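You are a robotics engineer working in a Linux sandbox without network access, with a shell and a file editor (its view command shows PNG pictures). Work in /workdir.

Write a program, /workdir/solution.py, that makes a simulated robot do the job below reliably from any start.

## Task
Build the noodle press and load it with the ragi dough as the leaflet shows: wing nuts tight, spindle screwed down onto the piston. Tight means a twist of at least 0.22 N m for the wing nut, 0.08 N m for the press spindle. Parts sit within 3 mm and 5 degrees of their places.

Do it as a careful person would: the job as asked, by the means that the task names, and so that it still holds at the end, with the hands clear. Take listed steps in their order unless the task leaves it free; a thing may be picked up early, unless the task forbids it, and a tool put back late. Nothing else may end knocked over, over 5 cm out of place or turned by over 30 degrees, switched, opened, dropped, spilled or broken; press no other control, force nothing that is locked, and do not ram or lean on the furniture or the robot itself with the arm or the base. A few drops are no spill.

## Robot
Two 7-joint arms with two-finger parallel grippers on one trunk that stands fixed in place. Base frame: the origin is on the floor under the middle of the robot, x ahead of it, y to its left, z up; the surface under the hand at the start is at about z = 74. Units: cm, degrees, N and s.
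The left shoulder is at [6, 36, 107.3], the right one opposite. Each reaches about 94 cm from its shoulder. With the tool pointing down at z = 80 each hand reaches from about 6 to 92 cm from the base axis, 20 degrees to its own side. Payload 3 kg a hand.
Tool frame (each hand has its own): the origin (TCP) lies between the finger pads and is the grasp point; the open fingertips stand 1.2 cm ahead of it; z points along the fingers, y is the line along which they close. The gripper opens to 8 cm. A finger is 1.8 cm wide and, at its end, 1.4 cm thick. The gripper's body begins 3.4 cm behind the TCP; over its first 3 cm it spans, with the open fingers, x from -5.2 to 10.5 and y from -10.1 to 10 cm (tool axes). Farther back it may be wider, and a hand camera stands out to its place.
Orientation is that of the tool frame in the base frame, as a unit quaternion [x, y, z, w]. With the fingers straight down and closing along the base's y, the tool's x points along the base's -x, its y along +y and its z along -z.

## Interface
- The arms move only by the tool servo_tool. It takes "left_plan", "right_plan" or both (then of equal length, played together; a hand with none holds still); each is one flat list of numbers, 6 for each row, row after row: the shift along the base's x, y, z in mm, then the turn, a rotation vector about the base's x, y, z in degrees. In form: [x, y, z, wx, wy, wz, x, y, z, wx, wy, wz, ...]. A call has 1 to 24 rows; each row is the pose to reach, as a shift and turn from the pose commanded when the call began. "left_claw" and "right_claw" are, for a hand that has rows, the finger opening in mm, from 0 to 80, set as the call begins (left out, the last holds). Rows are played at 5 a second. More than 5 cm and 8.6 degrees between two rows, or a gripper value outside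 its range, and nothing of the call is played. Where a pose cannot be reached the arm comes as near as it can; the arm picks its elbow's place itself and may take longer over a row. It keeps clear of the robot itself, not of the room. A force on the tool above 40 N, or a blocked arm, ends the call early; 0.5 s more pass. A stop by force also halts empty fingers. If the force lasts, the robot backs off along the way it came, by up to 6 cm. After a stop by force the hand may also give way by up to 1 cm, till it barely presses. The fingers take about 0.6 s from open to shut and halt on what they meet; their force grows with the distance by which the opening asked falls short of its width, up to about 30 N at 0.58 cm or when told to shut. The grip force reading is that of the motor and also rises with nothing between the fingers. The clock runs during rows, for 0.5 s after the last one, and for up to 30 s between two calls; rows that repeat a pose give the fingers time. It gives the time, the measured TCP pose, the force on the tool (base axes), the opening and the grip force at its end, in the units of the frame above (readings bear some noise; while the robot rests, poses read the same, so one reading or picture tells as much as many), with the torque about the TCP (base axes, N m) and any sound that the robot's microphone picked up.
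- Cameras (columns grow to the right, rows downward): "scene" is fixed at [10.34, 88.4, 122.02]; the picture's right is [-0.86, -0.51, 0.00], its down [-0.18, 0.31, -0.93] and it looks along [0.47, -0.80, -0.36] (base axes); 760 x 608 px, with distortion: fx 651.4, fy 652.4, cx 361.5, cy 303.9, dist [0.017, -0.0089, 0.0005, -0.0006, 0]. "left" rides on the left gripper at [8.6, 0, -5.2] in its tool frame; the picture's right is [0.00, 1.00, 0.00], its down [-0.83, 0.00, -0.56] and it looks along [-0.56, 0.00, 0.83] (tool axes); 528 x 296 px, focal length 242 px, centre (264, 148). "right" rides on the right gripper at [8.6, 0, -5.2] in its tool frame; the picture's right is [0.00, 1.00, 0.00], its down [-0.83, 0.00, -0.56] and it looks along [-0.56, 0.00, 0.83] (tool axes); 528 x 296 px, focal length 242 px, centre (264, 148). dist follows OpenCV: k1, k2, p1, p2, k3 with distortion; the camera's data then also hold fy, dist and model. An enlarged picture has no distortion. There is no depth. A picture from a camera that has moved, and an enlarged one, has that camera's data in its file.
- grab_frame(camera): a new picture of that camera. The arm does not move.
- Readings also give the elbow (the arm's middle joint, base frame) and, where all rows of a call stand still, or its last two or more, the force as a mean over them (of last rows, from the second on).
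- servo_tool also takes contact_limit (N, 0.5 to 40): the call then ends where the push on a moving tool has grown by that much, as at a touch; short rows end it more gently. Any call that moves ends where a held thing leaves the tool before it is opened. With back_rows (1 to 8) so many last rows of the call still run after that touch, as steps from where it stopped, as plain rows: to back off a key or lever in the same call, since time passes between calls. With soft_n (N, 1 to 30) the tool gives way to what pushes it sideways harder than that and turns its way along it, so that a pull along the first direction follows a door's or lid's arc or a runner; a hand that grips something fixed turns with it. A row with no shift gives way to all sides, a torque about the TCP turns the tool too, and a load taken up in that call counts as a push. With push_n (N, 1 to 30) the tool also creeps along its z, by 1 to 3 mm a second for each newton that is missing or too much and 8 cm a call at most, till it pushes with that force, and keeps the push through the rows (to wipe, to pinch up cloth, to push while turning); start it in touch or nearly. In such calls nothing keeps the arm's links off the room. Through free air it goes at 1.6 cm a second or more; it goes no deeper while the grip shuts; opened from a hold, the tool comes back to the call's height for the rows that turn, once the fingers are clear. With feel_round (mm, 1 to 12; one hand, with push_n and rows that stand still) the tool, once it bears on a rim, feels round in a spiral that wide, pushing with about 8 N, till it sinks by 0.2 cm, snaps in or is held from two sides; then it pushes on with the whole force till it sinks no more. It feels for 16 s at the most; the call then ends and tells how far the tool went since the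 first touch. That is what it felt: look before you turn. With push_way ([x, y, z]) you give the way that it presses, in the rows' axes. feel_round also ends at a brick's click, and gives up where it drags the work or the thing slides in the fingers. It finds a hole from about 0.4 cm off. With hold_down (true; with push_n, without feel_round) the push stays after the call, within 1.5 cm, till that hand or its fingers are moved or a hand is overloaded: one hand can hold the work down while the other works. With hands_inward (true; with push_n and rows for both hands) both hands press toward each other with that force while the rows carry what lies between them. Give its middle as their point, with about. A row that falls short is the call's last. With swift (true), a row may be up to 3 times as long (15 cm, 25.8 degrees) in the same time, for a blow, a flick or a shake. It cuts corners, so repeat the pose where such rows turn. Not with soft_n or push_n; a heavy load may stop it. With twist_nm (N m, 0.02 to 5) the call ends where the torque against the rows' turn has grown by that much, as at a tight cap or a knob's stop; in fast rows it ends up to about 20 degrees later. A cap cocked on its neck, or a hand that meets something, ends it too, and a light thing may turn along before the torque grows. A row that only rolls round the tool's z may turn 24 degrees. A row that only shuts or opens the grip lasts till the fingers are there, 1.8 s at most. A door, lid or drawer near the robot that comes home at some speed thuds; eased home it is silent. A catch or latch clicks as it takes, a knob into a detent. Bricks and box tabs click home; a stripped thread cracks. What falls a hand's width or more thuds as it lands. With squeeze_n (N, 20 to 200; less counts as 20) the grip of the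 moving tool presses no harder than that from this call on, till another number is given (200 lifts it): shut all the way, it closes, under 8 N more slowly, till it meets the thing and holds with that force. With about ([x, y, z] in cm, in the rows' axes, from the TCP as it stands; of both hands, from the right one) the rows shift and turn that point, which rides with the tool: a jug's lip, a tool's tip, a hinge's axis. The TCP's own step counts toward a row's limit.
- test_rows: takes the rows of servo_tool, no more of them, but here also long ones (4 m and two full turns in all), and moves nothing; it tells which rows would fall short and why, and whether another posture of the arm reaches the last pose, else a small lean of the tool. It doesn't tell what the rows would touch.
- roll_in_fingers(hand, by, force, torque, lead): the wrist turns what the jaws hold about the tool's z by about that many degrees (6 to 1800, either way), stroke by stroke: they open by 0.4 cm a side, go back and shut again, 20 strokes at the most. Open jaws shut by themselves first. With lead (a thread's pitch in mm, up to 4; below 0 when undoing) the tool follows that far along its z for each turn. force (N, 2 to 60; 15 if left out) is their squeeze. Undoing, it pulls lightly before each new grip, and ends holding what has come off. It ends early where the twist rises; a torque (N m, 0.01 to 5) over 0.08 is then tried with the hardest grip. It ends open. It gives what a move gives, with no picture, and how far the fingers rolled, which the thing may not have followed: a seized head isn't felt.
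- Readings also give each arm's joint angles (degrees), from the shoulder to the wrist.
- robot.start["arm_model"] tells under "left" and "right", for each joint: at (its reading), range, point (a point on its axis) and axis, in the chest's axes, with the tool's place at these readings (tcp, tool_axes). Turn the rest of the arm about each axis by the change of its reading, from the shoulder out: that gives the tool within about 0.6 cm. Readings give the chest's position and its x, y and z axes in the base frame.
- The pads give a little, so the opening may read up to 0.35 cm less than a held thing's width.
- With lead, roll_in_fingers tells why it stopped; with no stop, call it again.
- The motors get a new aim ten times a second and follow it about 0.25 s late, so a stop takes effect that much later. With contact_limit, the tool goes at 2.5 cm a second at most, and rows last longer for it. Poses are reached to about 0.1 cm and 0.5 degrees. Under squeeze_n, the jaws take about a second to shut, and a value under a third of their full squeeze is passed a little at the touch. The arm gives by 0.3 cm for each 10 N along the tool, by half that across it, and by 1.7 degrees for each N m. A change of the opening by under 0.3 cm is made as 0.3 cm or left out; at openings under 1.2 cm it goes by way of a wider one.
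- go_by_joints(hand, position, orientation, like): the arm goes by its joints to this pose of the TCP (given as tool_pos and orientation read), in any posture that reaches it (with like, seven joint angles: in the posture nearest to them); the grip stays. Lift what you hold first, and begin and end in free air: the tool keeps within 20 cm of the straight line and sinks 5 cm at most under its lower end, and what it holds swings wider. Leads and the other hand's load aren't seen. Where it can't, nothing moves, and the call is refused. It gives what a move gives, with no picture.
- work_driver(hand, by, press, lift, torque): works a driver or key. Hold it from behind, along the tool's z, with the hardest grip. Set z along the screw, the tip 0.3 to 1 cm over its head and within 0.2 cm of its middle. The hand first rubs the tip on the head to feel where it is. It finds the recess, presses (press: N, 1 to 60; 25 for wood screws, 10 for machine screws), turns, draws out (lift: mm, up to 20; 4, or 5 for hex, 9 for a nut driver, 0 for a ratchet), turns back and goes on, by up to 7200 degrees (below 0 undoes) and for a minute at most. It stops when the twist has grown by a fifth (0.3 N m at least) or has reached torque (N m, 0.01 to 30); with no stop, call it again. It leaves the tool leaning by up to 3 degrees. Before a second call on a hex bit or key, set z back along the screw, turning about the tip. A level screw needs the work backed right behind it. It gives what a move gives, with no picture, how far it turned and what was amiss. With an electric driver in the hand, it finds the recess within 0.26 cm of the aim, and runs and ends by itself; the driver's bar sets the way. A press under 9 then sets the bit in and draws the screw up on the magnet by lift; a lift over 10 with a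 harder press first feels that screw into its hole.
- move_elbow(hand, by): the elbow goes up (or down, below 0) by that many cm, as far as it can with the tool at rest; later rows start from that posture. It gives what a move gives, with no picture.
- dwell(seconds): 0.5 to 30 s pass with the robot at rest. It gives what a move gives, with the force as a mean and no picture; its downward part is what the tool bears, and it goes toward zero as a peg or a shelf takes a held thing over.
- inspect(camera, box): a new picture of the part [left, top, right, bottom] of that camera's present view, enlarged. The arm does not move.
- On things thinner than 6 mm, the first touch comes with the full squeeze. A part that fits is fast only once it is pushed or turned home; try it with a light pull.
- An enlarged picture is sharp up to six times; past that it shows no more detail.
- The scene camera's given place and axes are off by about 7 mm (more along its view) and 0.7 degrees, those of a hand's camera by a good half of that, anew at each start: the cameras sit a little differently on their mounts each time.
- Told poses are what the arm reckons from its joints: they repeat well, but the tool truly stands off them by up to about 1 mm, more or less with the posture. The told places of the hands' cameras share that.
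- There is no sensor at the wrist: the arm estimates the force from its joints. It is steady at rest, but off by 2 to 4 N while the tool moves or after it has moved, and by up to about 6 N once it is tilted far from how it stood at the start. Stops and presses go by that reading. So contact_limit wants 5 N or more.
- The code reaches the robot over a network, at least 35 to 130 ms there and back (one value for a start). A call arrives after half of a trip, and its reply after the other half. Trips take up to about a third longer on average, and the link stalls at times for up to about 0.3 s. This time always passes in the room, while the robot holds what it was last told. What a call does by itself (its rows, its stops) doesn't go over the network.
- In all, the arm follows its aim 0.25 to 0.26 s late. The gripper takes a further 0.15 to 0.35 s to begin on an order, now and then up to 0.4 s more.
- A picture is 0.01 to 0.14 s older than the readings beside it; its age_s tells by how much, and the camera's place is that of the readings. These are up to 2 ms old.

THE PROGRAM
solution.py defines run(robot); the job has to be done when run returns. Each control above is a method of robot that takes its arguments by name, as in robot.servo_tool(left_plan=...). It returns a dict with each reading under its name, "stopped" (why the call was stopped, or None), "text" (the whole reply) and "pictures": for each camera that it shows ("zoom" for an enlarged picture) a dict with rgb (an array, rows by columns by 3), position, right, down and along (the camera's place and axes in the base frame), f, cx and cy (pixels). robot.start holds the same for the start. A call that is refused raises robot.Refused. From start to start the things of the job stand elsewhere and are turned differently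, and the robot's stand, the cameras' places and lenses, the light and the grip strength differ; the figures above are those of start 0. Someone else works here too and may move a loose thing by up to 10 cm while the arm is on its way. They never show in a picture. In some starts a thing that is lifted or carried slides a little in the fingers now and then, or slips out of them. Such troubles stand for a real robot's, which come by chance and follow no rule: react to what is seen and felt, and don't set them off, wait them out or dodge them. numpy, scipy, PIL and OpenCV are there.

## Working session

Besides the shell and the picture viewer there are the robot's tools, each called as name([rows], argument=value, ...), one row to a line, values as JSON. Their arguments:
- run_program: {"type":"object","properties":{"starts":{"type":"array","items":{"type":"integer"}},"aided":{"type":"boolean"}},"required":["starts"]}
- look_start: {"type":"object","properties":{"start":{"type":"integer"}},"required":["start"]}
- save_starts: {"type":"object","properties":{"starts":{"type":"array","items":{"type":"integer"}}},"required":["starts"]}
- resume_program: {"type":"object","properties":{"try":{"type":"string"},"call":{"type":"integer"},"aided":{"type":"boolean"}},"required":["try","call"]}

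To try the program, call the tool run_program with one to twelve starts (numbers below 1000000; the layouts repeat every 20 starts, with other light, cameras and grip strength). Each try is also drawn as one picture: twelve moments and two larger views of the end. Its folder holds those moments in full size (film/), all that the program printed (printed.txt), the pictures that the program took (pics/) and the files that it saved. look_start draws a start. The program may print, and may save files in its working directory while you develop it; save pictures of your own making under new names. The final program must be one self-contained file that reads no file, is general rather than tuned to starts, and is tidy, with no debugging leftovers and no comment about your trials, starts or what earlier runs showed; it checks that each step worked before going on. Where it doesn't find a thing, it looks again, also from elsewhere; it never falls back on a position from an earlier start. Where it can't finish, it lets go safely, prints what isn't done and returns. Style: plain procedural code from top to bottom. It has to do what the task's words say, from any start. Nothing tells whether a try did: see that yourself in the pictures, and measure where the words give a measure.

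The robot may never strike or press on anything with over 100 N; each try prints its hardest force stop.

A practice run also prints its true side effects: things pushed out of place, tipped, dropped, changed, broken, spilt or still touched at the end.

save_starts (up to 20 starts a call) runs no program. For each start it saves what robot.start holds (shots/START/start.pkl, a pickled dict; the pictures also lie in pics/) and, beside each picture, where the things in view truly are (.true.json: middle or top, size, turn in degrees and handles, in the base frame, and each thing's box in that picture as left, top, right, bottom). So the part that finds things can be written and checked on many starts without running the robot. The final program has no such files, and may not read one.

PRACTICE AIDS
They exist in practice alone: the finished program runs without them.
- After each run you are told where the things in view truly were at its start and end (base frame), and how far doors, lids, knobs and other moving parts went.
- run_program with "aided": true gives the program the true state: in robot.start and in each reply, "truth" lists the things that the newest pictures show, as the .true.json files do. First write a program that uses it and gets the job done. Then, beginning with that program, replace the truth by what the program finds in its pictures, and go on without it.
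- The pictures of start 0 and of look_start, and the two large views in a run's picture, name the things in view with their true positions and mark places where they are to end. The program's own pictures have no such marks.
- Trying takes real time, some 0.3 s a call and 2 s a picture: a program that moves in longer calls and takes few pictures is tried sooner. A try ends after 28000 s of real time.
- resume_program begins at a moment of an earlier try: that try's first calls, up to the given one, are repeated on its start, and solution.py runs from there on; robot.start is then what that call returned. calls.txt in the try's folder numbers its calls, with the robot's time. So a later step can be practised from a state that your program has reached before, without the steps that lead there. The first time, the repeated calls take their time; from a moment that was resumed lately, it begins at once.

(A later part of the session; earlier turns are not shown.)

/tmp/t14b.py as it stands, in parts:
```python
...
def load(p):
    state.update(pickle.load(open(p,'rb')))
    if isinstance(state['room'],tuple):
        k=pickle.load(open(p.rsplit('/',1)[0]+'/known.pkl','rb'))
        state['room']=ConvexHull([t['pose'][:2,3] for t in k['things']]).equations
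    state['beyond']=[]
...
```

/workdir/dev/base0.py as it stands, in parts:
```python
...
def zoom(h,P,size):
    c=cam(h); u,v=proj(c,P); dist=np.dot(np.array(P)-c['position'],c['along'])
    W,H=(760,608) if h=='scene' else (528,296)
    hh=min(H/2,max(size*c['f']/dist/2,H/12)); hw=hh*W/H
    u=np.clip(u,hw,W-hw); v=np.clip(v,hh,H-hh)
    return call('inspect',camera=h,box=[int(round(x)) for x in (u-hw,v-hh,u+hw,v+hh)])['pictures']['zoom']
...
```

run_program(starts=[40,41,42,43,45,48,49,52,53,57], aided=true)

```text
start 40: the program ran to its end; ended at 1192 s after 864 calls; force stops 0; side effects: press spindle on the floor; picture: runs/049_start40/film.png
truly, at the start (base frame, cm): press base middle [61.5, 4.5, 82.0], turned -84.0 degrees; steel noodle dish middle [54.8, 21.5, 75.2], turned -91.0 degrees; barrel cradle middle [71.0, 23.2, 75.8], turned -90.0 degrees; head plate middle [83.1, 43.0, 75.0], turned -24.0 degrees; press barrel middle [46.3, -35.7, 77.0], turned 74.0 degrees; noodle die middle [57.8, -36.4, 74.6], turned 49.0 degrees; ragi dough middle [50.9, -19.5, 75.9], turned -99.0 degrees; brass piston middle [60.9, -17.4, 75.6], turned -152.0 degrees; black press leg middle [77.7, -21.4, 76.7], turned 113.0 degrees; steel press sleeve middle [75.3, 12.3, 77.1], turned 64.0 degrees; black press leg middle [42.7, -24.5, 76.7], turned 101.0 degrees; steel press sleeve middle [47.0, -2.2, 77.1], turned 84.0 degrees; black press leg middle [78.0, -39.9, 76.7], turned 31.0 degrees; steel press sleeve middle [61.2, -25.6, 77.1], turned 66.0 degrees; wing nut middle [76.9, -28.3, 74.9], turned 93.0 degrees; wing nut middle [47.0, 3.8, 74.9], turned -50.0 degrees
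truly, at the end (base frame, cm): press base middle [61.5, 4.5, 82.0], turned -84.0 degrees; steel noodle dish middle [61.6, 4.6, 77.0], turned -137.0 degrees; barrel cradle middle [60.8, 3.0, 81.7], turned 156.0 degrees; head plate middle [63.1, 4.8, 89.3], turned -84.0 degrees; press barrel middle [61.5, 4.5, 83.9], turned 144.0 degrees; brass piston middle [61.5, 4.6, 86.1], turned -157.0 degrees; black press leg middle [58.7, -1.6, 78.5], turned -23.0 degrees; steel press sleeve middle [57.6, 10.0, 85.2], turned 49.0 degrees; black press leg middle [68.2, 5.3, 78.5], turned 130.0 degrees; steel press sleeve middle [58.8, -1.6, 85.2], turned 87.0 degrees; black press leg middle [57.5, 10.0, 78.5], turned 102.0 degrees; steel press sleeve middle [68.3, 5.2, 85.2], turned 86.0 degrees; wing nut middle [76.9, -28.3, 74.9], turned 93.0 degrees; wing nut middle [47.0, 3.8, 74.9], turned -50.0 degrees; press spindle middle [21.2, -24.7, 0.9], turned -168.0 degrees
Not done: spindle

start 41: the program ran to its end; ended at 876 s after 615 calls; force stops 0; side effects: press die on the floor; picture: runs/049_start41/film.png
truly, at the start (base frame, cm): press base middle [58.3, 9.5, 82.0], turned -90.0 degrees; steel noodle dish middle [39.7, 9.7, 75.2], turned 136.0 degrees; barrel cradle middle [68.1, 28.3, 75.8], turned -99.0 degrees; head plate middle [79.6, 46.1, 75.0], turned 2.0 degrees; press barrel middle [67.4, -18.2, 77.0], turned -121.0 degrees; noodle die middle [56.3, -32.2, 74.6], turned -39.0 degrees; ragi dough middle [43.3, -10.4, 75.9], turned -70.0 degrees; brass piston middle [42.2, -24.3, 75.6], turned -169.0 degrees; black press leg middle [37.1, -0.3, 76.7], turned 18.0 degrees; steel press sleeve middle [74.8, -11.3, 77.1], turned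 -157.0 degrees; black press leg middle [63.9, -25.6, 76.7], turned -169.0 degrees; steel press sleeve middle [58.5, -13.3, 77.1], turned -2.0 degrees; black press leg middle [67.9, -10.3, 76.7], turned 82.0 degrees; steel press sleeve middle [70.2, 8.4, 77.1], turned 103.0 degrees; wing nut middle [47.2, 25.8, 74.9], turned -103.0 degrees; wing nut middle [75.6, -20.2, 74.9], turned -21.0 degrees
truly, at the end (base frame, cm): press base middle [58.3, 9.5, 82.0], turned -90.0 degrees; steel noodle dish middle [58.3, 9.4, 77.0], turned 167.0 degrees; barrel cradle middle [60.1, 9.6, 81.7], turned -90.0 degrees; head plate middle [79.6, 46.1, 75.0], turned 2.0 degrees; press barrel middle [58.3, 9.6, 83.9], turned -79.0 degrees; ragi dough middle [43.3, -10.4, 75.9], turned -70.0 degrees; brass piston middle [42.2, -24.3, 75.6], turned -169.0 degrees; black press leg middle [54.9, 3.7, 78.5], turned 40.0 degrees; steel press sleeve middle [74.8, -11.3, 77.1], turned -157.0 degrees; black press leg middle [65.1, 9.5, 78.5], turned -136.0 degrees; steel press sleeve middle [58.5, -13.3, 77.1], turned -2.0 degrees; black press leg middle [55.0, 15.4, 78.5], turned 80.0 degrees; steel press sleeve middle [70.2, 8.4, 77.1], turned 103.0 degrees; wing nut middle [47.2, 25.8, 74.9], turned -103.0 degrees; wing nut middle [75.6, -20.2, 74.9], turned -21.0 degrees; wing nut middle [66.7, -4.2, 74.9], turned 94.0 degrees
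Not done: die, dough, piston, sleeve, sleeve, sleeve, head plate, wing nut, wing nut, wing nut, spindle

start 42: the program ran to its end; ended at 1228 s after 866 calls; force stops 0; side effects: none; picture: runs/049_start42/film.png
truly, at the start (base frame, cm): press base middle [52.3, 19.9, 82.0], turned -90.0 degrees; steel noodle dish middle [32.3, 31.4, 75.2], turned 77.0 degrees; barrel cradle middle [56.8, 39.6, 75.8], turned -76.0 degrees; head plate middle [61.9, 59.7, 75.0], turned -46.0 degrees; press barrel middle [72.2, -12.4, 77.0], turned 3.0 degrees; noodle die middle [55.3, 2.3, 74.6], turned 144.0 degrees; ragi dough middle [31.4, 7.3, 75.9], turned -82.0 degrees; brass piston middle [44.5, 1.1, 75.6], turned -48.0 degrees; black press leg middle [56.5, -13.3, 76.7], turned -85.0 degrees; steel press sleeve middle [32.2, 22.1, 77.1], turned -171.0 degrees; black press leg middle [58.5, -4.1, 76.7], turned -168.0 degrees; steel press sleeve middle [37.1, -10.8, 77.1], turned -25.0 degrees; black press leg middle [49.8, -16.3, 76.7], turned -94.0 degrees; steel press sleeve middle [40.3, -6.3, 77.1], turned 86.0 degrees; wing nut middle [44.4, 33.7, 74.9], turned 49.0 degrees; wing nut middle [42.1, -15.9, 74.9], turned 41.0 degrees
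truly, at the end (base frame, cm): press base middle [52.3, 19.9, 82.0], turned -90.0 degrees; steel noodle dish middle [52.3, 19.8, 77.0], turned 58.0 degrees; barrel cradle middle [54.0, 19.9, 81.7], turned -90.0 degrees; head plate middle [54.0, 19.9, 89.3], turned -90.0 degrees; press barrel middle [52.3, 19.9, 83.9], turned 35.0 degrees; brass piston middle [52.4, 19.8, 86.1], turned -34.0 degrees; black press leg middle [48.9, 25.7, 78.5], turned -51.0 degrees; steel press sleeve middle [48.9, 13.9, 85.2], turned -174.0 degrees; black press leg middle [48.9, 14.0, 78.5], turned -165.0 degrees; steel press sleeve middle [59.1, 19.8, 85.2], turned 48.0 degrees; black press leg middle [59.2, 19.9, 78.5], turned -63.0 degrees; steel press sleeve middle [49.0, 25.7, 85.2], turned 122.0 degrees; wing nut middle [44.4, 33.7, 74.9], turned 49.0 degrees; wing nut middle [42.1, -15.9, 74.9], turned 41.0 degrees; wing nut middle [32.3, 16.6, 74.9], turned -169.0 degrees; press spindle middle [39.4, 0.7, 74.9], turned -112.0 degrees
Not done: spindle

start 43: the program ran to its end; ended at 2026 s after 1399 calls; force stops 0; side effects: none; picture: runs/049_start43/film.png
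truly, at the start (base frame, cm): press base middle [46.2, 8.8, 82.0], turned -89.0 degrees; steel noodle dish middle [39.6, 24.8, 75.2], turned 8.0 degrees; barrel cradle middle [56.0, 31.5, 75.8], turned -80.0 degrees; head plate middle [68.0, 50.1, 75.0], turned 26.0 degrees; press barrel middle [34.8, -20.7, 77.0], turned -18.0 degrees; noodle die middle [43.3, -8.6, 74.6], turned -71.0 degrees; ragi dough middle [33.5, -10.0, 75.9], turned -90.0 degrees; brass piston middle [68.0, -25.6, 75.6], turned -158.0 degrees; black press leg middle [61.3, -6.8, 76.7], turned -98.0 degrees; steel press sleeve middle [27.3, 1.5, 77.1], turned -88.0 degrees; black press leg middle [68.0, -12.7, 76.7], turned 173.0 degrees; steel press sleeve middle [42.3, -27.8, 77.1], turned 29.0 degrees; black press leg middle [31.6, 1.9, 76.7], turned -22.0 degrees; steel press sleeve middle [55.6, -7.6, 77.1], turned -71.0 degrees; wing nut middle [63.8, 4.0, 74.9], turned -67.0 degrees; wing nut middle [33.4, -2.6, 74.9], turned -10.0 degrees
truly, at the end (base frame, cm): press base middle [46.2, 8.8, 82.0], turned -89.0 degrees; steel noodle dish middle [46.0, 8.8, 77.0], turned 43.0 degrees; barrel cradle middle [47.9, 8.9, 81.7], turned -89.0 degrees; head plate middle [52.2, 23.0, 75.0], turned -86.0 degrees; press barrel middle [46.2, 8.8, 83.9], turned 13.0 degrees; brass piston middle [46.2, 8.8, 87.1], turned 142.0 degrees; black press leg middle [42.6, 14.7, 78.5], turned -81.0 degrees; steel press sleeve middle [43.0, 2.9, 85.2], turned -70.0 degrees; black press leg middle [53.0, 9.0, 78.5], turned -156.0 degrees; steel press sleeve middle [52.9, 9.0, 85.2], turned 55.0 degrees; black press leg middle [42.9, 2.8, 78.5], turned -14.0 degrees; steel press sleeve middle [42.7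, 14.6, 85.2], turned -57.0 degrees; wing nut middle [63.8, 4.0, 74.9], turned -67.0 degrees; wing nut middle [36.2, 1.8, 74.9], turned -7.0 degrees; wing nut middle [62.6, -16.5, 74.9], turned -59.0 degrees; press spindle middle [39.7, 42.1, 79.0], turned -49.0 degrees
Not done: head plate, wing nut, wing nut, wing nut, spindle

start 45: the program ran to its end; ended at 2182 s after 1568 calls; force stops 0; side effects: none; picture: runs/049_start45/film.png
truly, at the start (base frame, cm): press base middle [47.2, 9.7, 82.0], turned -91.0 degrees; steel noodle dish middle [30.8, 12.7, 75.2], turned -167.0 degrees; barrel cradle middle [52.6, 30.1, 75.8], turned -79.0 degrees; head plate middle [57.3, 52.4, 75.0], turned 55.0 degrees; press barrel middle [53.6, -28.5, 77.0], turned 9.0 degrees; noodle die middle [32.3, -0.3, 74.6], turned -22.0 degrees; ragi dough middle [38.6, -15.2, 75.9], turned -63.0 degrees; brass piston middle [44.0, -27.9, 75.6], turned 72.0 degrees; black press leg middle [57.1, -17.2, 76.7], turned 172.0 degrees; steel press sleeve middle [61.0, 10.0, 77.1], turned 44.0 degrees; black press leg middle [64.6, -24.9, 76.7], turned 165.0 degrees; steel press sleeve middle [60.5, -3.9, 77.1], turned 126.0 degrees; black press leg middle [58.1, -12.2, 76.7], turned -70.0 degrees; steel press sleeve middle [53.8, -4.9, 77.1], turned 145.0 degrees; wing nut middle [30.1, -27.6, 74.9], turned 66.0 degrees; wing nut middle [60.9, 15.6, 74.9], turned -113.0 degrees
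truly, at the end (base frame, cm): press base middle [47.2, 9.7, 82.0], turned -91.0 degrees; steel noodle dish middle [47.1, 9.7, 77.0], turned -140.0 degrees; barrel cradle middle [48.9, 9.6, 81.7], turned -91.0 degrees; head plate middle [46.4, 11.3, 89.3], turned 29.0 degrees; press barrel middle [47.3, 9.6, 83.9], turned 18.0 degrees; brass piston middle [47.3, 9.6, 86.1], turned 104.0 degrees; black press leg middle [54.0, 9.6, 78.5], turned 171.0 degrees; steel press sleeve middle [43.8, 3.9, 85.2], turned 52.0 degrees; black press leg middle [43.7, 3.8, 78.5], turned -126.0 degrees; black press leg middle [43.9, 15.6, 78.5], turned -66.0 degrees; steel press sleeve middle [43.9, 15.6, 85.2], turned 148.0 degrees; wing nut middle [30.1, -27.6, 74.9], turned 66.0 degrees; wing nut middle [60.9, 15.6, 74.9], turned -113.0 degrees; wing nut middle [47.2, -4.4, 74.9], turned 65.0 degrees; press spindle middle [44.3, 9.3, 89.7], turned 29.0 degrees; spindle block middle [37.7, 38.9, 76.0], turned -88.0 degrees
Not done: spindle

start 48: the program ran to its end; ended at 908 s after 664 calls; force stops 0; side effects: none; picture: runs/049_start48/film.png
truly, at the start (base frame, cm): press base middle [67.3, 14.2, 82.0], turned 179.0 degrees; steel noodle dish middle [47.9, 31.2, 75.2], turned 93.0 degrees; barrel cradle middle [69.0, 38.0, 75.8], turned -78.0 degrees; head plate middle [55.0, 61.5, 75.0], turned 12.0 degrees; press barrel middle [80.2, -24.1, 77.0], turned 164.0 degrees; noodle die middle [74.4, -6.0, 74.6], turned -141.0 degrees; ragi dough middle [48.5, -5.0, 75.9], turned -90.0 degrees; brass piston middle [43.8, 6.0, 75.6], turned -26.0 degrees; black press leg middle [50.8, -24.1, 76.7], turned -115.0 degrees; steel press sleeve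 middle [51.7, 15.3, 77.1], turned 112.0 degrees; black press leg middle [83.2, -11.1, 76.7], turned 99.0 degrees; steel press sleeve middle [64.7, -17.5, 77.1], turned 64.0 degrees; black press leg middle [49.0, -15.0, 76.7], turned -119.0 degrees; steel press sleeve middle [63.1, -3.0, 77.1], turned -50.0 degrees; wing nut middle [60.8, -11.1, 74.9], turned 17.0 degrees; wing nut middle [46.2, 13.7, 74.9], turned -60.0 degrees
truly, at the end (base frame, cm): press base middle [67.3, 14.2, 82.0], turned 179.0 degrees; steel noodle dish middle [67.4, 14.2, 77.0], turned 67.0 degrees; barrel cradle middle [68.8, 15.1, 81.7], turned -61.0 degrees; head plate middle [55.0, 61.5, 75.0], turned 12.0 degrees; press barrel middle [67.3, 14.3, 83.9], turned -153.0 degrees; noodle die middle [67.0, 14.4, 82.5], turned -111.0 degrees; ragi dough middle [48.5, -5.0, 75.9], turned -90.0 degrees; brass piston middle [43.8, 6.0, 75.6], turned -26.0 degrees; black press leg middle [61.5, 17.8, 78.5], turned -86.0 degrees; steel press sleeve middle [51.7, 15.3, 77.1], turned 112.0 degrees; black press leg middle [67.1, 7.5, 78.5], turned 117.0 degrees; steel press sleeve middle [64.7, -17.5, 77.1], turned 64.0 degrees; black press leg middle [73.2, 17.5, 78.5], turned -85.0 degrees; steel press sleeve middle [63.1, -3.0, 77.1], turned -50.0 degrees; wing nut middle [60.8, -11.1, 74.9], turned 17.0 degrees; wing nut middle [46.2, 13.7, 74.9], turned -60.0 degrees
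Not done: die, dough, piston, sleeve, sleeve, sleeve, head plate, wing nut, wing nut, wing nut, spindle

start 49: the program ran to its end; ended at 1391 s after 1035 calls; force stops 0; side effects: none; picture: runs/049_start49/film.png
truly, at the start (base frame, cm): press base middle [46.1, 7.4, 82.0], turned -100.0 degrees; steel noodle dish middle [32.5, 26.5, 75.2], turned 148.0 degrees; barrel cradle middle [52.2, 27.0, 75.8], turned -86.0 degrees; head plate middle [52.5, 56.3, 75.0], turned 72.0 degrees; press barrel middle [44.7, -8.8, 77.0], turned -169.0 degrees; noodle die middle [39.0, -23.9, 74.6], turned 137.0 degrees; ragi dough middle [33.4, -8.8, 75.9], turned -91.0 degrees; brass piston middle [31.2, -19.0, 75.6], turned 73.0 degrees; black press leg middle [56.3, -13.3, 76.7], turned -149.0 degrees; steel press sleeve middle [64.5, 20.2, 77.1], turned -117.0 degrees; black press leg middle [52.8, -31.1, 76.7], turned 127.0 degrees; steel press sleeve middle [48.7, -36.2, 77.1], turned -6.0 degrees; black press leg middle [63.9, -5.0, 76.7], turned -107.0 degrees; steel press sleeve middle [59.1, 5.0, 77.1], turned -21.0 degrees; wing nut middle [29.5, -30.1, 74.9], turned -91.0 degrees; wing nut middle [48.9, -21.9, 74.9], turned -72.0 degrees
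truly, at the end (base frame, cm): press base middle [46.1, 7.4, 82.0], turned -100.0 degrees; steel noodle dish middle [46.0, 7.3, 77.0], turned 95.0 degrees; barrel cradle middle [47.8, 7.1, 81.7], turned -100.0 degrees; head plate middle [45.6, 9.0, 89.3], turned 20.0 degrees; press barrel middle [46.1, 7.4, 83.9], turned -154.0 degrees; brass piston middle [46.1, 7.4, 86.1], turned 97.0 degrees; black press leg middle [43.9, 13.8, 78.5], turned -119.0 degrees; steel press sleeve middle [52.8, 6.1, 85.2], turned -128.0 degrees; black press leg middle [52.8, 6.2, 78.5], turned 157.0 degrees; steel press sleeve middle [41.7, 2.2, 85.2], turned -83.0 degrees; black press leg middle [41.7, 2.2, 78.5], turned -109.0 degrees; steel press sleeve middle [43.8, 13.8, 85.2], turned -5.0 degrees; wing nut middle [29.5, -30.1, 74.9], turned -91.0 degrees; wing nut middle [48.9, -21.9, 74.9], turned -72.0 degrees; wing nut middle [63.6, 12.9, 74.9], turned -82.0 degrees; press spindle middle [51.5, -16.3, 74.9], turned 77.0 degrees
Not done: spindle

start 52: the program ran to its end; ended at 441 s after 325 calls; force stops 0; side effects: press dish on the floor; picture: runs/049_start52/film.png
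truly, at the start (base frame, cm): press base middle [47.0, 16.3, 82.0], turned 80.0 degrees; steel noodle dish middle [38.2, 35.1, 75.2], turned -28.0 degrees; barrel cradle middle [59.0, 39.5, 75.8], turned -58.0 degrees; head plate middle [62.6, 63.0, 75.0], turned 31.0 degrees; press barrel middle [50.2, -21.1, 77.0], turned -83.0 degrees; noodle die middle [70.5, -12.2, 74.6], turned 129.0 degrees; ragi dough middle [37.5, -1.6, 75.9], turned -100.0 degrees; brass piston middle [66.1, 3.6, 75.6], turned -5.0 degrees; black press leg middle [58.6, -4.3, 76.7], turned -44.0 degrees; steel press sleeve middle [46.9, 0.2, 77.1], turned 160.0 degrees; black press leg middle [55.7, 2.7, 76.7], turned 33.0 degrees; steel press sleeve middle [64.3, 22.6, 77.1], turned -126.0 degrees; black press leg middle [62.9, -15.7, 76.7], turned -63.0 degrees; steel press sleeve middle [69.0, 21.1, 77.1], turned 2.0 degrees; wing nut middle [68.8, 11.3, 74.9], turned -148.0 degrees; wing nut middle [33.1, 24.7, 74.9], turned -143.0 degrees
truly, at the end (base frame, cm): press base middle [47.0, 16.3, 82.0], turned 80.0 degrees; steel noodle dish middle [11.0, 24.4, 3.8], turned -160.0 degrees; barrel cradle middle [59.0, 39.5, 75.8], turned -58.0 degrees; head plate middle [62.6, 63.0, 75.0], turned 31.0 degrees; press barrel middle [50.2, -21.1, 77.0], turned -83.0 degrees; noodle die middle [70.5, -12.2, 74.6], turned 129.0 degrees; ragi dough middle [37.5, -1.6, 75.9], turned -100.0 degrees; brass piston middle [66.1, 3.6, 75.6], turned -5.0 degrees; black press leg middle [58.6, -4.3, 76.7], turned -44.0 degrees; steel press sleeve middle [46.9, 0.2, 77.1], turned 160.0 degrees; black press leg middle [55.7, 2.7, 76.7], turned 33.0 degrees; steel press sleeve middle [64.3,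 22.6, 77.1], turned -126.0 degrees; black press leg middle [62.9, -15.7, 76.7], turned -63.0 degrees; steel press sleeve middle [69.0, 21.1, 77.1], turned 2.0 degrees; wing nut middle [68.8, 11.3, 74.9], turned -148.0 degrees; wing nut middle [33.1, 24.7, 74.9], turned -143.0 degrees
Not done: dish, leg, leg, leg, cradle, barrel, die, dough, piston, sleeve, sleeve, sleeve, head plate, wing nut, wing nut, wing nut, spindle

start 53: the program ran to its end; ended at 685 s after 460 calls; force stops 0; side effects: none; picture: runs/049_start53/film.png
truly, at the start (base frame, cm): press base middle [56.3, 16.1, 82.0], turned -90.0 degrees; steel noodle dish middle [39.8, 18.9, 75.2], turned -12.0 degrees; barrel cradle middle [67.2, 36.9, 75.8], turned -94.0 degrees; head plate middle [61.3, 62.2, 75.0], turned -53.0 degrees; press barrel middle [64.6, -28.2, 77.0], turned 151.0 degrees; noodle die middle [67.1, -6.3, 74.6], turned -50.0 degrees; ragi dough middle [46.3, 0.8, 75.9], turned -98.0 degrees; brass piston middle [55.2, -20.9, 75.6], turned 154.0 degrees; black press leg middle [38.1, 7.9, 76.7], turned -106.0 degrees; steel press sleeve middle [45.8, -27.3, 77.1], turned -141.0 degrees; black press leg middle [54.4, 2.9, 76.7], turned 155.0 degrees; steel press sleeve middle [70.7, 7.2, 77.1], turned -96.0 degrees; black press leg middle [53.4, -7.3, 76.7], turned -93.0 degrees; steel press sleeve middle [72.6, -17.5, 77.1], turned -64.0 degrees; wing nut middle [62.1, 2.7, 74.9], turned 14.0 degrees; wing nut middle [66.1, -13.1, 74.9], turned -10.0 degrees
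truly, at the end (base frame, cm): press base middle [56.3, 16.1, 82.0], turned -90.0 degrees; steel noodle dish middle [56.2, 16.2, 77.0], turned 13.0 degrees; barrel cradle middle [58.1, 16.2, 81.7], turned -90.0 degrees; head plate middle [61.3, 62.2, 75.0], turned -53.0 degrees; press barrel middle [47.6, 3.8, 77.7], turned -165.0 degrees; noodle die middle [67.1, -6.3, 74.6], turned -50.0 degrees; ragi dough middle [44.7, -1.3, 75.9], turned -102.0 degrees; brass piston middle [55.2, -20.9, 75.6], turned 154.0 degrees; black press leg middle [63.1, 16.1, 78.5], turned -86.0 degrees; steel press sleeve middle [45.8, -27.3, 77.1], turned -141.0 degrees; black press leg middle [52.9, 10.3, 78.5], turned 167.0 degrees; steel press sleeve middle [70.7, 7.2, 77.1], turned -96.0 degrees; black press leg middle [52.9, 22.0, 78.5], turned -60.0 degrees; steel press sleeve middle [72.6, -17.5, 77.1], turned -64.0 degrees; wing nut middle [62.1, 2.7, 74.9], turned 14.0 degrees; wing nut middle [66.1, -13.1, 74.9], turned -10.0 degrees
Not done: barrel, die, dough, piston, sleeve, sleeve, sleeve, head plate, wing nut, wing nut, wing nut, spindle

start 57: the program ran to its end; ended at 1186 s after 869 calls; force stops 0; side effects: none; picture: runs/049_start57/film.png
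truly, at the start (base frame, cm): press base middle [59.9, 14.3, 82.0], turned -87.0 degrees; steel noodle dish middle [41.0, 28.4, 75.2], turned -61.0 degrees; barrel cradle middle [65.5, 34.7, 75.8], turned -69.0 degrees; head plate middle [72.1, 63.5, 75.0], turned 75.0 degrees; press barrel middle [75.5, -18.4, 77.0], turned -122.0 degrees; noodle die middle [60.0, -26.1, 74.6], turned 55.0 degrees; ragi dough middle [41.0, 0.7, 75.9], turned -106.0 degrees; brass piston middle [48.8, -14.6, 75.6], turned -42.0 degrees; black press leg middle [36.0, -10.3, 76.7], turned -91.0 degrees; steel press sleeve middle [52.2, 0.0, 77.1], turned -119.0 degrees; black press leg middle [36.5, 16.4, 76.7], turned -169.0 degrees; steel press sleeve middle [47.0, 9.6, 77.1], turned 129.0 degrees; black press leg middle [54.0, -7.0, 76.7], turned -85.0 degrees; steel press sleeve middle [71.7, 1.5, 77.1], turned 27.0 degrees; wing nut middle [64.2, 0.5, 74.9], turned 159.0 degrees; wing nut middle [61.1, -8.8, 74.9], turned 132.0 degrees
truly, at the end (base frame, cm): press base middle [59.9, 14.4, 82.0], turned -87.0 degrees; steel noodle dish middle [60.0, 14.3, 77.0], turned -10.0 degrees; barrel cradle middle [61.6, 14.5, 81.7], turned -87.0 degrees; head plate middle [72.2, 30.0, 75.0], turned 47.0 degrees; press barrel middle [59.9, 14.4, 83.9], turned -75.0 degrees; brass piston middle [60.0, 14.3, 86.1], turned -39.0 degrees; black press leg middle [66.6, 14.7, 78.5], turned -65.0 degrees; steel press sleeve middle [66.7, 14.7, 85.2], turned -56.0 degrees; black press leg middle [56.8, 8.3, 78.5], turned -175.0 degrees; steel press sleeve middle [56.8, 8.3, 85.2], turned 129.0 degrees; black press leg middle [56.2, 20.0, 78.5], turned -62.0 degrees; steel press sleeve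 middle [56.2, 20.1, 85.2], turned 35.0 degrees; wing nut middle [64.2, 0.5, 74.9], turned 159.0 degrees; wing nut middle [61.1, -8.8, 74.9], turned 132.0 degrees; wing nut middle [75.6, -7.8, 74.9], turned 80.0 degrees; press spindle middle [49.0, 48.3, 79.0], turned -30.0 degrees
Not done: head plate, wing nut, wing nut, wing nut, spindle
```

```bash
cd /workdir; for d in runs/049_start*; do echo "-- $d"; grep "DROP\|LOOKED\|RESULT.*False\|DRAG\|relay" $d/trace.txt | sed 's/near \[[^]]*\]//; s/cost [-0-9.]* //' | cut -c1-130 | awk 'NR<=14'; done
```

```text
-- runs/049_start40
[164 248] LOOKED leg True  est [ 70.6  -33.92  75.04] 90 [([77.7, -21.4, 76.7], 0), ([42.7, -24.5, 76.7], 0), ([70.6, -33.8, 75.1]
[227 339] LOOKED leg True  est [ 69.11 -18.57  75.05] 90 [([69.1, -18.5, 75.1], 90), ([68.2, 5.3, 78.5], 0), ([70.6, -33.8, 75.1],
[227 339] relay leg right lean 0 tool 46>44 width 2.3 [ 70.64 -35.88  75.67] [51.95 -8.2  78.72]
[273 402] relay leg right lean 0 tool 13>77 width 2.3 [ 70.49 -19.76  75.53] [ 70.58 -22.48  78.57]
[277 409] relay leg right lean 0 tool 13>77 width 2.3 [ 70.49 -19.76  75.53] [52.04 17.17 78.57]
[402 580] LOOKED die True  est [ 57.29 -30.65  74.55] 0 [([57.2, -30.6, 74.6], 0)]
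[654 918] DROP spindle k 21/24 high 14 h 18 r 1.2
[862 1179] LOOKED spindle False  est [61.47  4.7  79.06] 0 []
[862 1179] RESULT spindle False
-- runs/049_start41
[230 357] DROP cradle k 5/17 high 15 h 9 r 16.9
[244 376] LOOKED cradle True  est [69.36 23.12 75.47] 9 [([71.8, 21.6, 75.0], 9)]
[285 437] DROP barrel k 17/27 high 25 h 18 r 12.6
[299 456] LOOKED barrel True  est [49.75  1.17 77.03] 0 [([49.7, 1.1, 77.0], 0)]
[345 525] DROP die k 25/31 high 22 h 18 r 4.8
[613 869] LOOKED die False  est [57.69  9.18 74.62] 0 [([-96.5, 156.8, 0.6], 0)]
[613 869] RESULT die False
-- runs/049_start42
[134 226] DROP dish k 3/27 high 25 h 8 r 21.5
[149 247] LOOKED dish True  est [36.42 30.22 75.18] 0 [([36.4, 30.1, 75.2], 0)]
[305 468] DROP barrel k 2/29 high 22 h 7 r 36.3
[319 486] LOOKED barrel True  est [ 70.68 -11.17  76.96] 0 [([70.7, -11.2, 77.0], 0)]
[361 545] DROP die k 7/17 high 13 h 15 r 13.0
[375 563] LOOKED die True  est [60.65 11.58 74.65] 0 [([60.6, 11.5, 74.6], 0)]
[465 676] LOOKED piston True  est [44.57  1.23 75.63] 0 [([44.6, 1.2, 75.6], 0)]
[479 695] DROP piston k 8/19 high 16 h 14 r 14.0
[493 713] LOOKED piston True  est [43.58  9.5  75.63] 0 [([43.6, 9.5, 75.6], 0)]
[642 919] DROP spindle k 19/25 high 13 h 18 r 7.5
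[862 1214] LOOKED spindle False  est [51.09 21.76 79.11] 0 []
[862 1214] RESULT spindle False
-- runs/049_start43
[124 204] DROP dish k 2/21 high 19 h 9 r 16.5
[146 241] LOOKED dish True  est [37.71 24.74 75.18] 0 [([37.7, 24.7, 75.2], 0)]
[322 492] DROP die k 11/17 high 15 h 18 r 5.1
[367 553] LOOKED die True  est [37.87 -5.12 74.62] 0 [([37.8, -5.2, 74.6], 180)]
[453 659] DROP piston k 21/28 high 17 h 18 r 8.2
[467 678] LOOKED piston True  est [51.08  3.82 78.39] 35 [([51.0, 3.8, 78.4], 36)]
[467 678] relay piston right lean 0 tool 35>0 width 1.6 [51.61  3.21 79.52] [ 49.5 -17.5  76.9]
[610 890] DROP head plate k 22/28 high 21 h 18 r 8.0
[624 908] LOOKED head plate True  est [54.64 24.68 76.19] 0 [([52.2, 23.0, 75.0], 180)]
[647 950] LOOKED head plate True  est [54.6  24.68 76.19] 1 [([52.2, 23.0, 75.0], 180)]
[744 1081] LOOKED head plate True  est [54.61 24.67 76.21] 0 [([52.2, 23.0, 75.0], 180)]
[767 1124] LOOKED head plate True  est [54.62 24.69 76.16] 0 [([52.2, 23.0, 75.0], 180)]
[864 1253] LOOKED head plate True  est [54.63 24.67 76.2 ] 0 [([52.2, 23.0, 75.0], 180)]
[961 1389] LOOKED head plate True  est [54.63 24.69 76.19] 0 [([52.2, 23.0, 75.0], 180)]
-- runs/049_start45
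[124 204] DROP dish k 17/20 high 17 h 9 r 0.0
[154 244] LOOKED leg True  est [ 66.02 -28.89  75.08] 90 [([57.1, -17.2, 76.7], 0), ([66.1, -28.8, 75.1], 90), ([58.1, -12.2, 76.7
[205 321] relay leg right lean 0 tool 46>44 width 2.3 [ 66.89 -30.65  75.67] [ 57.96 -15.76  78.72]
[309 469] LOOKED barrel True  est [ 53.76 -28.64  76.99] 0 [([53.8, -28.6, 77.0], 0)]
[323 489] DROP barrel k 18/29 high 20 h 15 r 13.7
[337 507] LOOKED barrel True  est [57.14  0.18 77.  ] 0 [([57.2, 0.2, 77.0], 0)]
[419 605] DROP dough k 5/20 high 15 h 8 r 20.1
[434 623] LOOKED dough True  est [38.51 -8.23 75.55] 0 [([38.6, -8.2, 75.5], 0)]
[483 684] DROP piston k 12/27 high 17 h 8 r 19.9
[499 706] LOOKED piston True  est [58.04 -5.86 75.53] 0 [([58.1, -5.8, 75.6], 0)]
[663 933] DROP spindle k 19/24 high 13 h 18 r 4.8
[679 954] LOOKED spindle True  est [44.45  9.22 89.76] 83 []
[679 954] DRAG right  49.11   7.92  92.54 rv [  68.88 -166.3    -0.  ] lean 0 [  4.92 -18.35   0.  ]
[890 1238] LOOKED spindle True  est [44.49  9.18 89.7 ] 82 []
-- runs/049_start48
[153 231] LOOKED leg True  est [55.43 21.74 76.75] 0 [([55.4, 21.8, 76.7], 0), ([83.2, -11.1, 76.7], 0), ([49.0, -15.0, 76.7], 0)]
[206 307] relay leg right lean 0 tool 14>14 width 2.3 [ 83.3  -11.01  79.12] [ 52.5  -20.5   79.16]
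[283 415] LOOKED cradle True  est [69.17 38.   75.74] 0 [([69.1, 38.1, 75.8], 0)]
[306 443] relay barrel right lean 0 tool 0>0 width 5.5 [ 80.36 -24.    79.59] [ 52.5 -20.5  79.6]
[357 515] relay die right lean 0 tool 0>0 width 4.7 [74.41 -5.88 75.54] [ 52.5  -20.5   75.53]
[399 580] DROP die k 25/27 high 19 h 16 r 0.2
[662 901] LOOKED die False  est [67.34 14.25 74.54] 0 [([67.0, 14.4, 82.5], 55)]
[662 901] RESULT die False
-- runs/049_start49
[250 356] LOOKED cradle True  est [52.24 27.36 75.81] 0 [([52.2, 27.3, 75.8], 0)]
[291 410] DROP barrel k 14/22 high 14 h 18 r 8.1
[408 568] LOOKED barrel True  est [ 53.96 -22.35  77.01] 0 [([54.0, -22.4, 77.0], 0)]
[490 659] DROP dough k 4/17 high 14 h 9 r 15.8
[509 682] LOOKED dough True  est [35.87 -3.05 75.59] 0 [([35.9, -3.1, 75.5], 0)]
[561 743] DROP piston k 24/25 high 14 h 15 r 0.0
[596 785] LOOKED sleeve True  est [ 46.51 -14.19  74.85] 90 [([64.5, 20.2, 77.1], 0), ([46.5, -14.2, 74.9], 90), ([59.1, 5.0, 77.1
[654 868] relay sleeve right lean 0 tool 23>67 width 1.8 [ 45.85 -16.3   75.63] [ 57.53 -10.57  79.32]
[726 971] DROP head plate k 36/37 high 29 h 18 r 0.0
[773 1040] LOOKED head plate True  est [45.38  9.16 91.01] 0 [([45.4, 9.1, 90.9], 0)]
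[819 1115] DROP spindle k 23/26 high 13 h 18 r 0.9
[1029 1379] LOOKED spindle False  est [46.06  7.41 78.99] 0 []
[1029 1379] RESULT spindle False
-- runs/049_start52
[118 193] DROP dish k 8/25 high 22 h 17 r 19.5
[323 436] LOOKED dish False  est [34.69 28.44 75.14] 0 [([11.0, 24.3, 3.8], 143)]
[323 436] RESULT dish False
-- runs/049_start53
[254 385] DROP barrel k 21/32 high 16 h 18 r 14.4
[458 664] LOOKED barrel False  est [48.6   8.19 77.01] 0 [([47.6, 3.8, 77.7], 20)]
[458 664] RESULT barrel False
-- runs/049_start57
[124 207] DROP dish k 14/21 high 16 h 18 r 1.1
[173 275] LOOKED dish True  est [54.57 13.85 77.29] 7 [([54.6, 13.7, 77.3], 6)]
[308 482] DROP cradle k 7/21 high 16 h 9 r 20.5
[322 500] LOOKED cradle True  est [73.08 32.03 75.02] 9 [([73.2, 31.9, 75.0], 8)]
[393 603] DROP die k 13/28 high 19 h 8 r 21.1
[407 621] LOOKED die True  est [48.03 -2.14 74.62] 0 [([48.1, -2.1, 74.6], 0)]
[465 691] DROP dough k 7/17 high 15 h 15 r 13.8
[480 710] LOOKED dough True  est [50.04  6.11 75.64] 0 [([50.1, 6.0, 75.5], 0)]
[528 766] DROP piston k 13/23 high 18 h 15 r 13.8
[542 784] LOOKED piston True  est [49.94  5.99 75.57] 0 [([50.0, 5.9, 75.6], 0)]
[659 929] DROP head plate k 18/31 high 20 h 10 r 20.5
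[867 1178] LOOKED head plate False  est [75.87 30.13 74.91] 0 [([72.2, 30.0, 75.0], 0)]
[867 1178] RESULT head plate False
```

```bash
cd /workdir && awk -F'[][ ]' '$2>=642' runs/049_start42/trace.txt | cut -c1-120 | head -24; awk -F'[][ ]' '$2>=659' runs/049_start57/trace.txt | cut -c1-120 | head -12; cat > dev/near.py <<'EOF'
import sys,glob,json,numpy as np
def near(run,pt,last=80,maxd=60):
    out=[]
    fs=sorted(glob.glob(f'/workdir/runs/{run}/pics/*zoom.json'),key=lambda f:int(f.split('/')[-1].split('_')[0]))[-last:]
    for f in fs:
        d=json.load(open(f)); v=np.array(pt)-d['position']; z=v@d['along']
        u=d['cx']+d['f']*(v@d['right'])/z; w=d['cy']+d['f']*(v@d['down'])/z
        if 40<u<488 and 40<w<256 and np.linalg.norm(v)<maxd: out.append((f[:-5],round(np.linalg.norm(v)),round(u),round(w)))
    return out
if __name__=='__main__':
    for o in near(sys.argv[1],[float(x) for x in sys.argv[2:5]]): print(o)
EOF
python dev/near.py 049_start42 39.4 0.7 74.9 | head -8;  python dev/near.py 049_start49 51.5 -16.3 74.9 | head -5
```

```text
[642 919] DROP spindle k 19/25 high 13 h 18 r 7.5
[656 938] spot find spindle [61.32 14.23 78.82] lean 0 0.14
[656 938] spot find spindle [64.98 11.4  75.  ] lean 88 0.06
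[656 938] spot find_leaning spindle [48.15 20.06 91.27] lean 12 0.23
[656 938] spot find_leaning spindle [54.44 24.97 86.22] lean 28 0.20
[656 938] spot find_leaning spindle [65.99 22.87 78.  ] lean 26 0.12
[716 1017] spot find spindle [36.25  1.61 78.53] lean 0 0.18
[728 1041] spot find spindle [56.81 11.14 78.89] lean 0 0.08
[728 1041] spot find spindle [61.15  5.73 75.  ] lean 88 0.06
[728 1041] spot find spindle [64.74 12.53 75.02] lean 88 0.06
[728 1041] spot find_leaning spindle [47.52 24.33 87.78] lean 2 0.31
[728 1041] spot find_leaning spindle [58.28 21.62 82.78] lean 7 0.28
[728 1041] spot find_leaning spindle [53.88 24.39 85.48] lean 2 0.21
[788 1118] spot find spindle [36.82 51.59 75.17] lean 88 0.29
[848 1189] spot find spindle [65.47 20.89 74.86] lean 88 0.31
[862 1214] spot find spindle [65.74 24.38 74.73] lean 88 0.21
[862 1214] spot find spindle [62.01  7.72 74.98] lean 88 0.06
[862 1214] spot find_leaning spindle [53.99 17.52 91.06] lean 11 0.25
[862 1214] spot find_leaning spindle [50.93 23.39 92.72] lean 25 0.21
[862 1214] spot find_leaning spindle [61.63 10.75 77.85] lean 90 0.13
[862 1214] LOOKED spindle False near [51.09 21.76 74.91] est [51.09 21.76 79.11] 0 []
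[862 1214] RESULT spindle False
[659 929]    > servo_tool heard: thud
[659 929] DROP head plate k 18/31 high 20 h 10 r 20.5
[867 1178] LOOKED head plate False near [74.67 28.92 73.91] est [75.87 30.13 74.91] 0 [([72.2, 30.0, 75.0], 0)]
[867 1178] RESULT head plate False
('/workdir/runs/049_start42/pics/702_zoom', 43, 40, 109)
('/workdir/runs/049_start42/pics/708_zoom', 50, 121, 255)
('/workdir/runs/049_start42/pics/719_zoom', 47, 270, 230)
('/workdir/runs/049_start42/pics/722_zoom', 46, 273, 56)
('/workdir/runs/049_start42/pics/776_zoom', 43, 51, 99)
('/workdir/runs/049_start42/pics/782_zoom', 49, 117, 246)
('/workdir/runs/049_start42/pics/793_zoom', 49, 168, 230)
('/workdir/runs/049_start42/pics/796_zoom', 48, 147, 55)
('/workdir/runs/049_start49/pics/796_zoom', 46, 43, 69)
('/workdir/runs/049_start49/pics/805_zoom', 55, 88, 135)
('/workdir/runs/049_start49/pics/817_zoom', 46, 41, 69)
('/workdir/runs/049_start49/pics/833_zoom', 52, 134, 248)
('/workdir/runs/049_start49/pics/896_zoom', 53, 144, 255)
```

```bash
cd /workdir && ls src dev runs | head -150 && wc -l src/*.py && cat build.sh
```

```text
dev:
base0.py
cal1.py
cal2.npy
cal2.py
cal3.npy
cal3.py
cal4.npy
cal4.py
dbg.py
dims.py
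drops.py
e1.py
e2.py
e3.py
fit0.py
leaf.py
lib.py
mo.py
mos.py
names.py
near.py
press_flat.txt
r1.py
s1.py
sub.py
sum.sh
t1.py
t10.py
t11.py
t12.py
t13.py
t14.py
t2.py
t20.py
t21.py
t22.py
t23.py
t3.py
t4.py
t5.py
t6.py
t7.py
t8.py
t9.py
util.py
v1.py
v2.py
v3.py
x0.py
x1.py
x10.py
x11.py
x12.py
x13.py
x14.py
x15.py
x16.py
x17.py
x18.py
x19.py
x2.py
x20.py
x21.py
x22.py
x3.py
x4.py
x5.py
x6.py
x7.py
x8.py
x9.py

runs:
002_start0
003_start0
004_start0
005_start7
006_start7
007_start11
007_start7
008_start0
008_start1
008_start10
008_start2
008_start3
008_start4
008_start5
008_start6
008_start8
008_start9
009_start0
009_start7
010_start7
011_start7
012_start7
013_start7
014_start7
015_start7
016_start7
017_start2
017_start4
018_start4
019_start4
020_start4
021_start4
022_start4
023_start4
024_start4
025_start4
025_start7
026_start4
026_start7
027_start4
028_start4
028_start7
029_start4
030_start4
031_start0
031_start1
031_start2
031_start3
032_start0
032_start3
032_start5
032_start6
032_start8
032_start9
033_start0
033_start10
033_start11
033_start12
033_start13
033_start14
033_start15
033_start6
034_start0
035_start11
036_start11
037_start11
038_start11
039_start11
040_start11
041_start0
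041_start10
041_start11
041_start14
041_start15
041_start16
041_start17
   83 src/a_head.py
  210 src/b_shapes.py
  217 src/c_fit.py
  221 src/d_find.py
  327 src/e_move.py
   92 src/f_survey.py
  194 src/g_grip.py
  601 src/h_steps.py
 1945 total
#!/bin/bash
cd /workdir; cat src/*.py dev/dbg.py $1 > solution.py; python -c "compile(open('solution.py').read(),'s','exec')"
```

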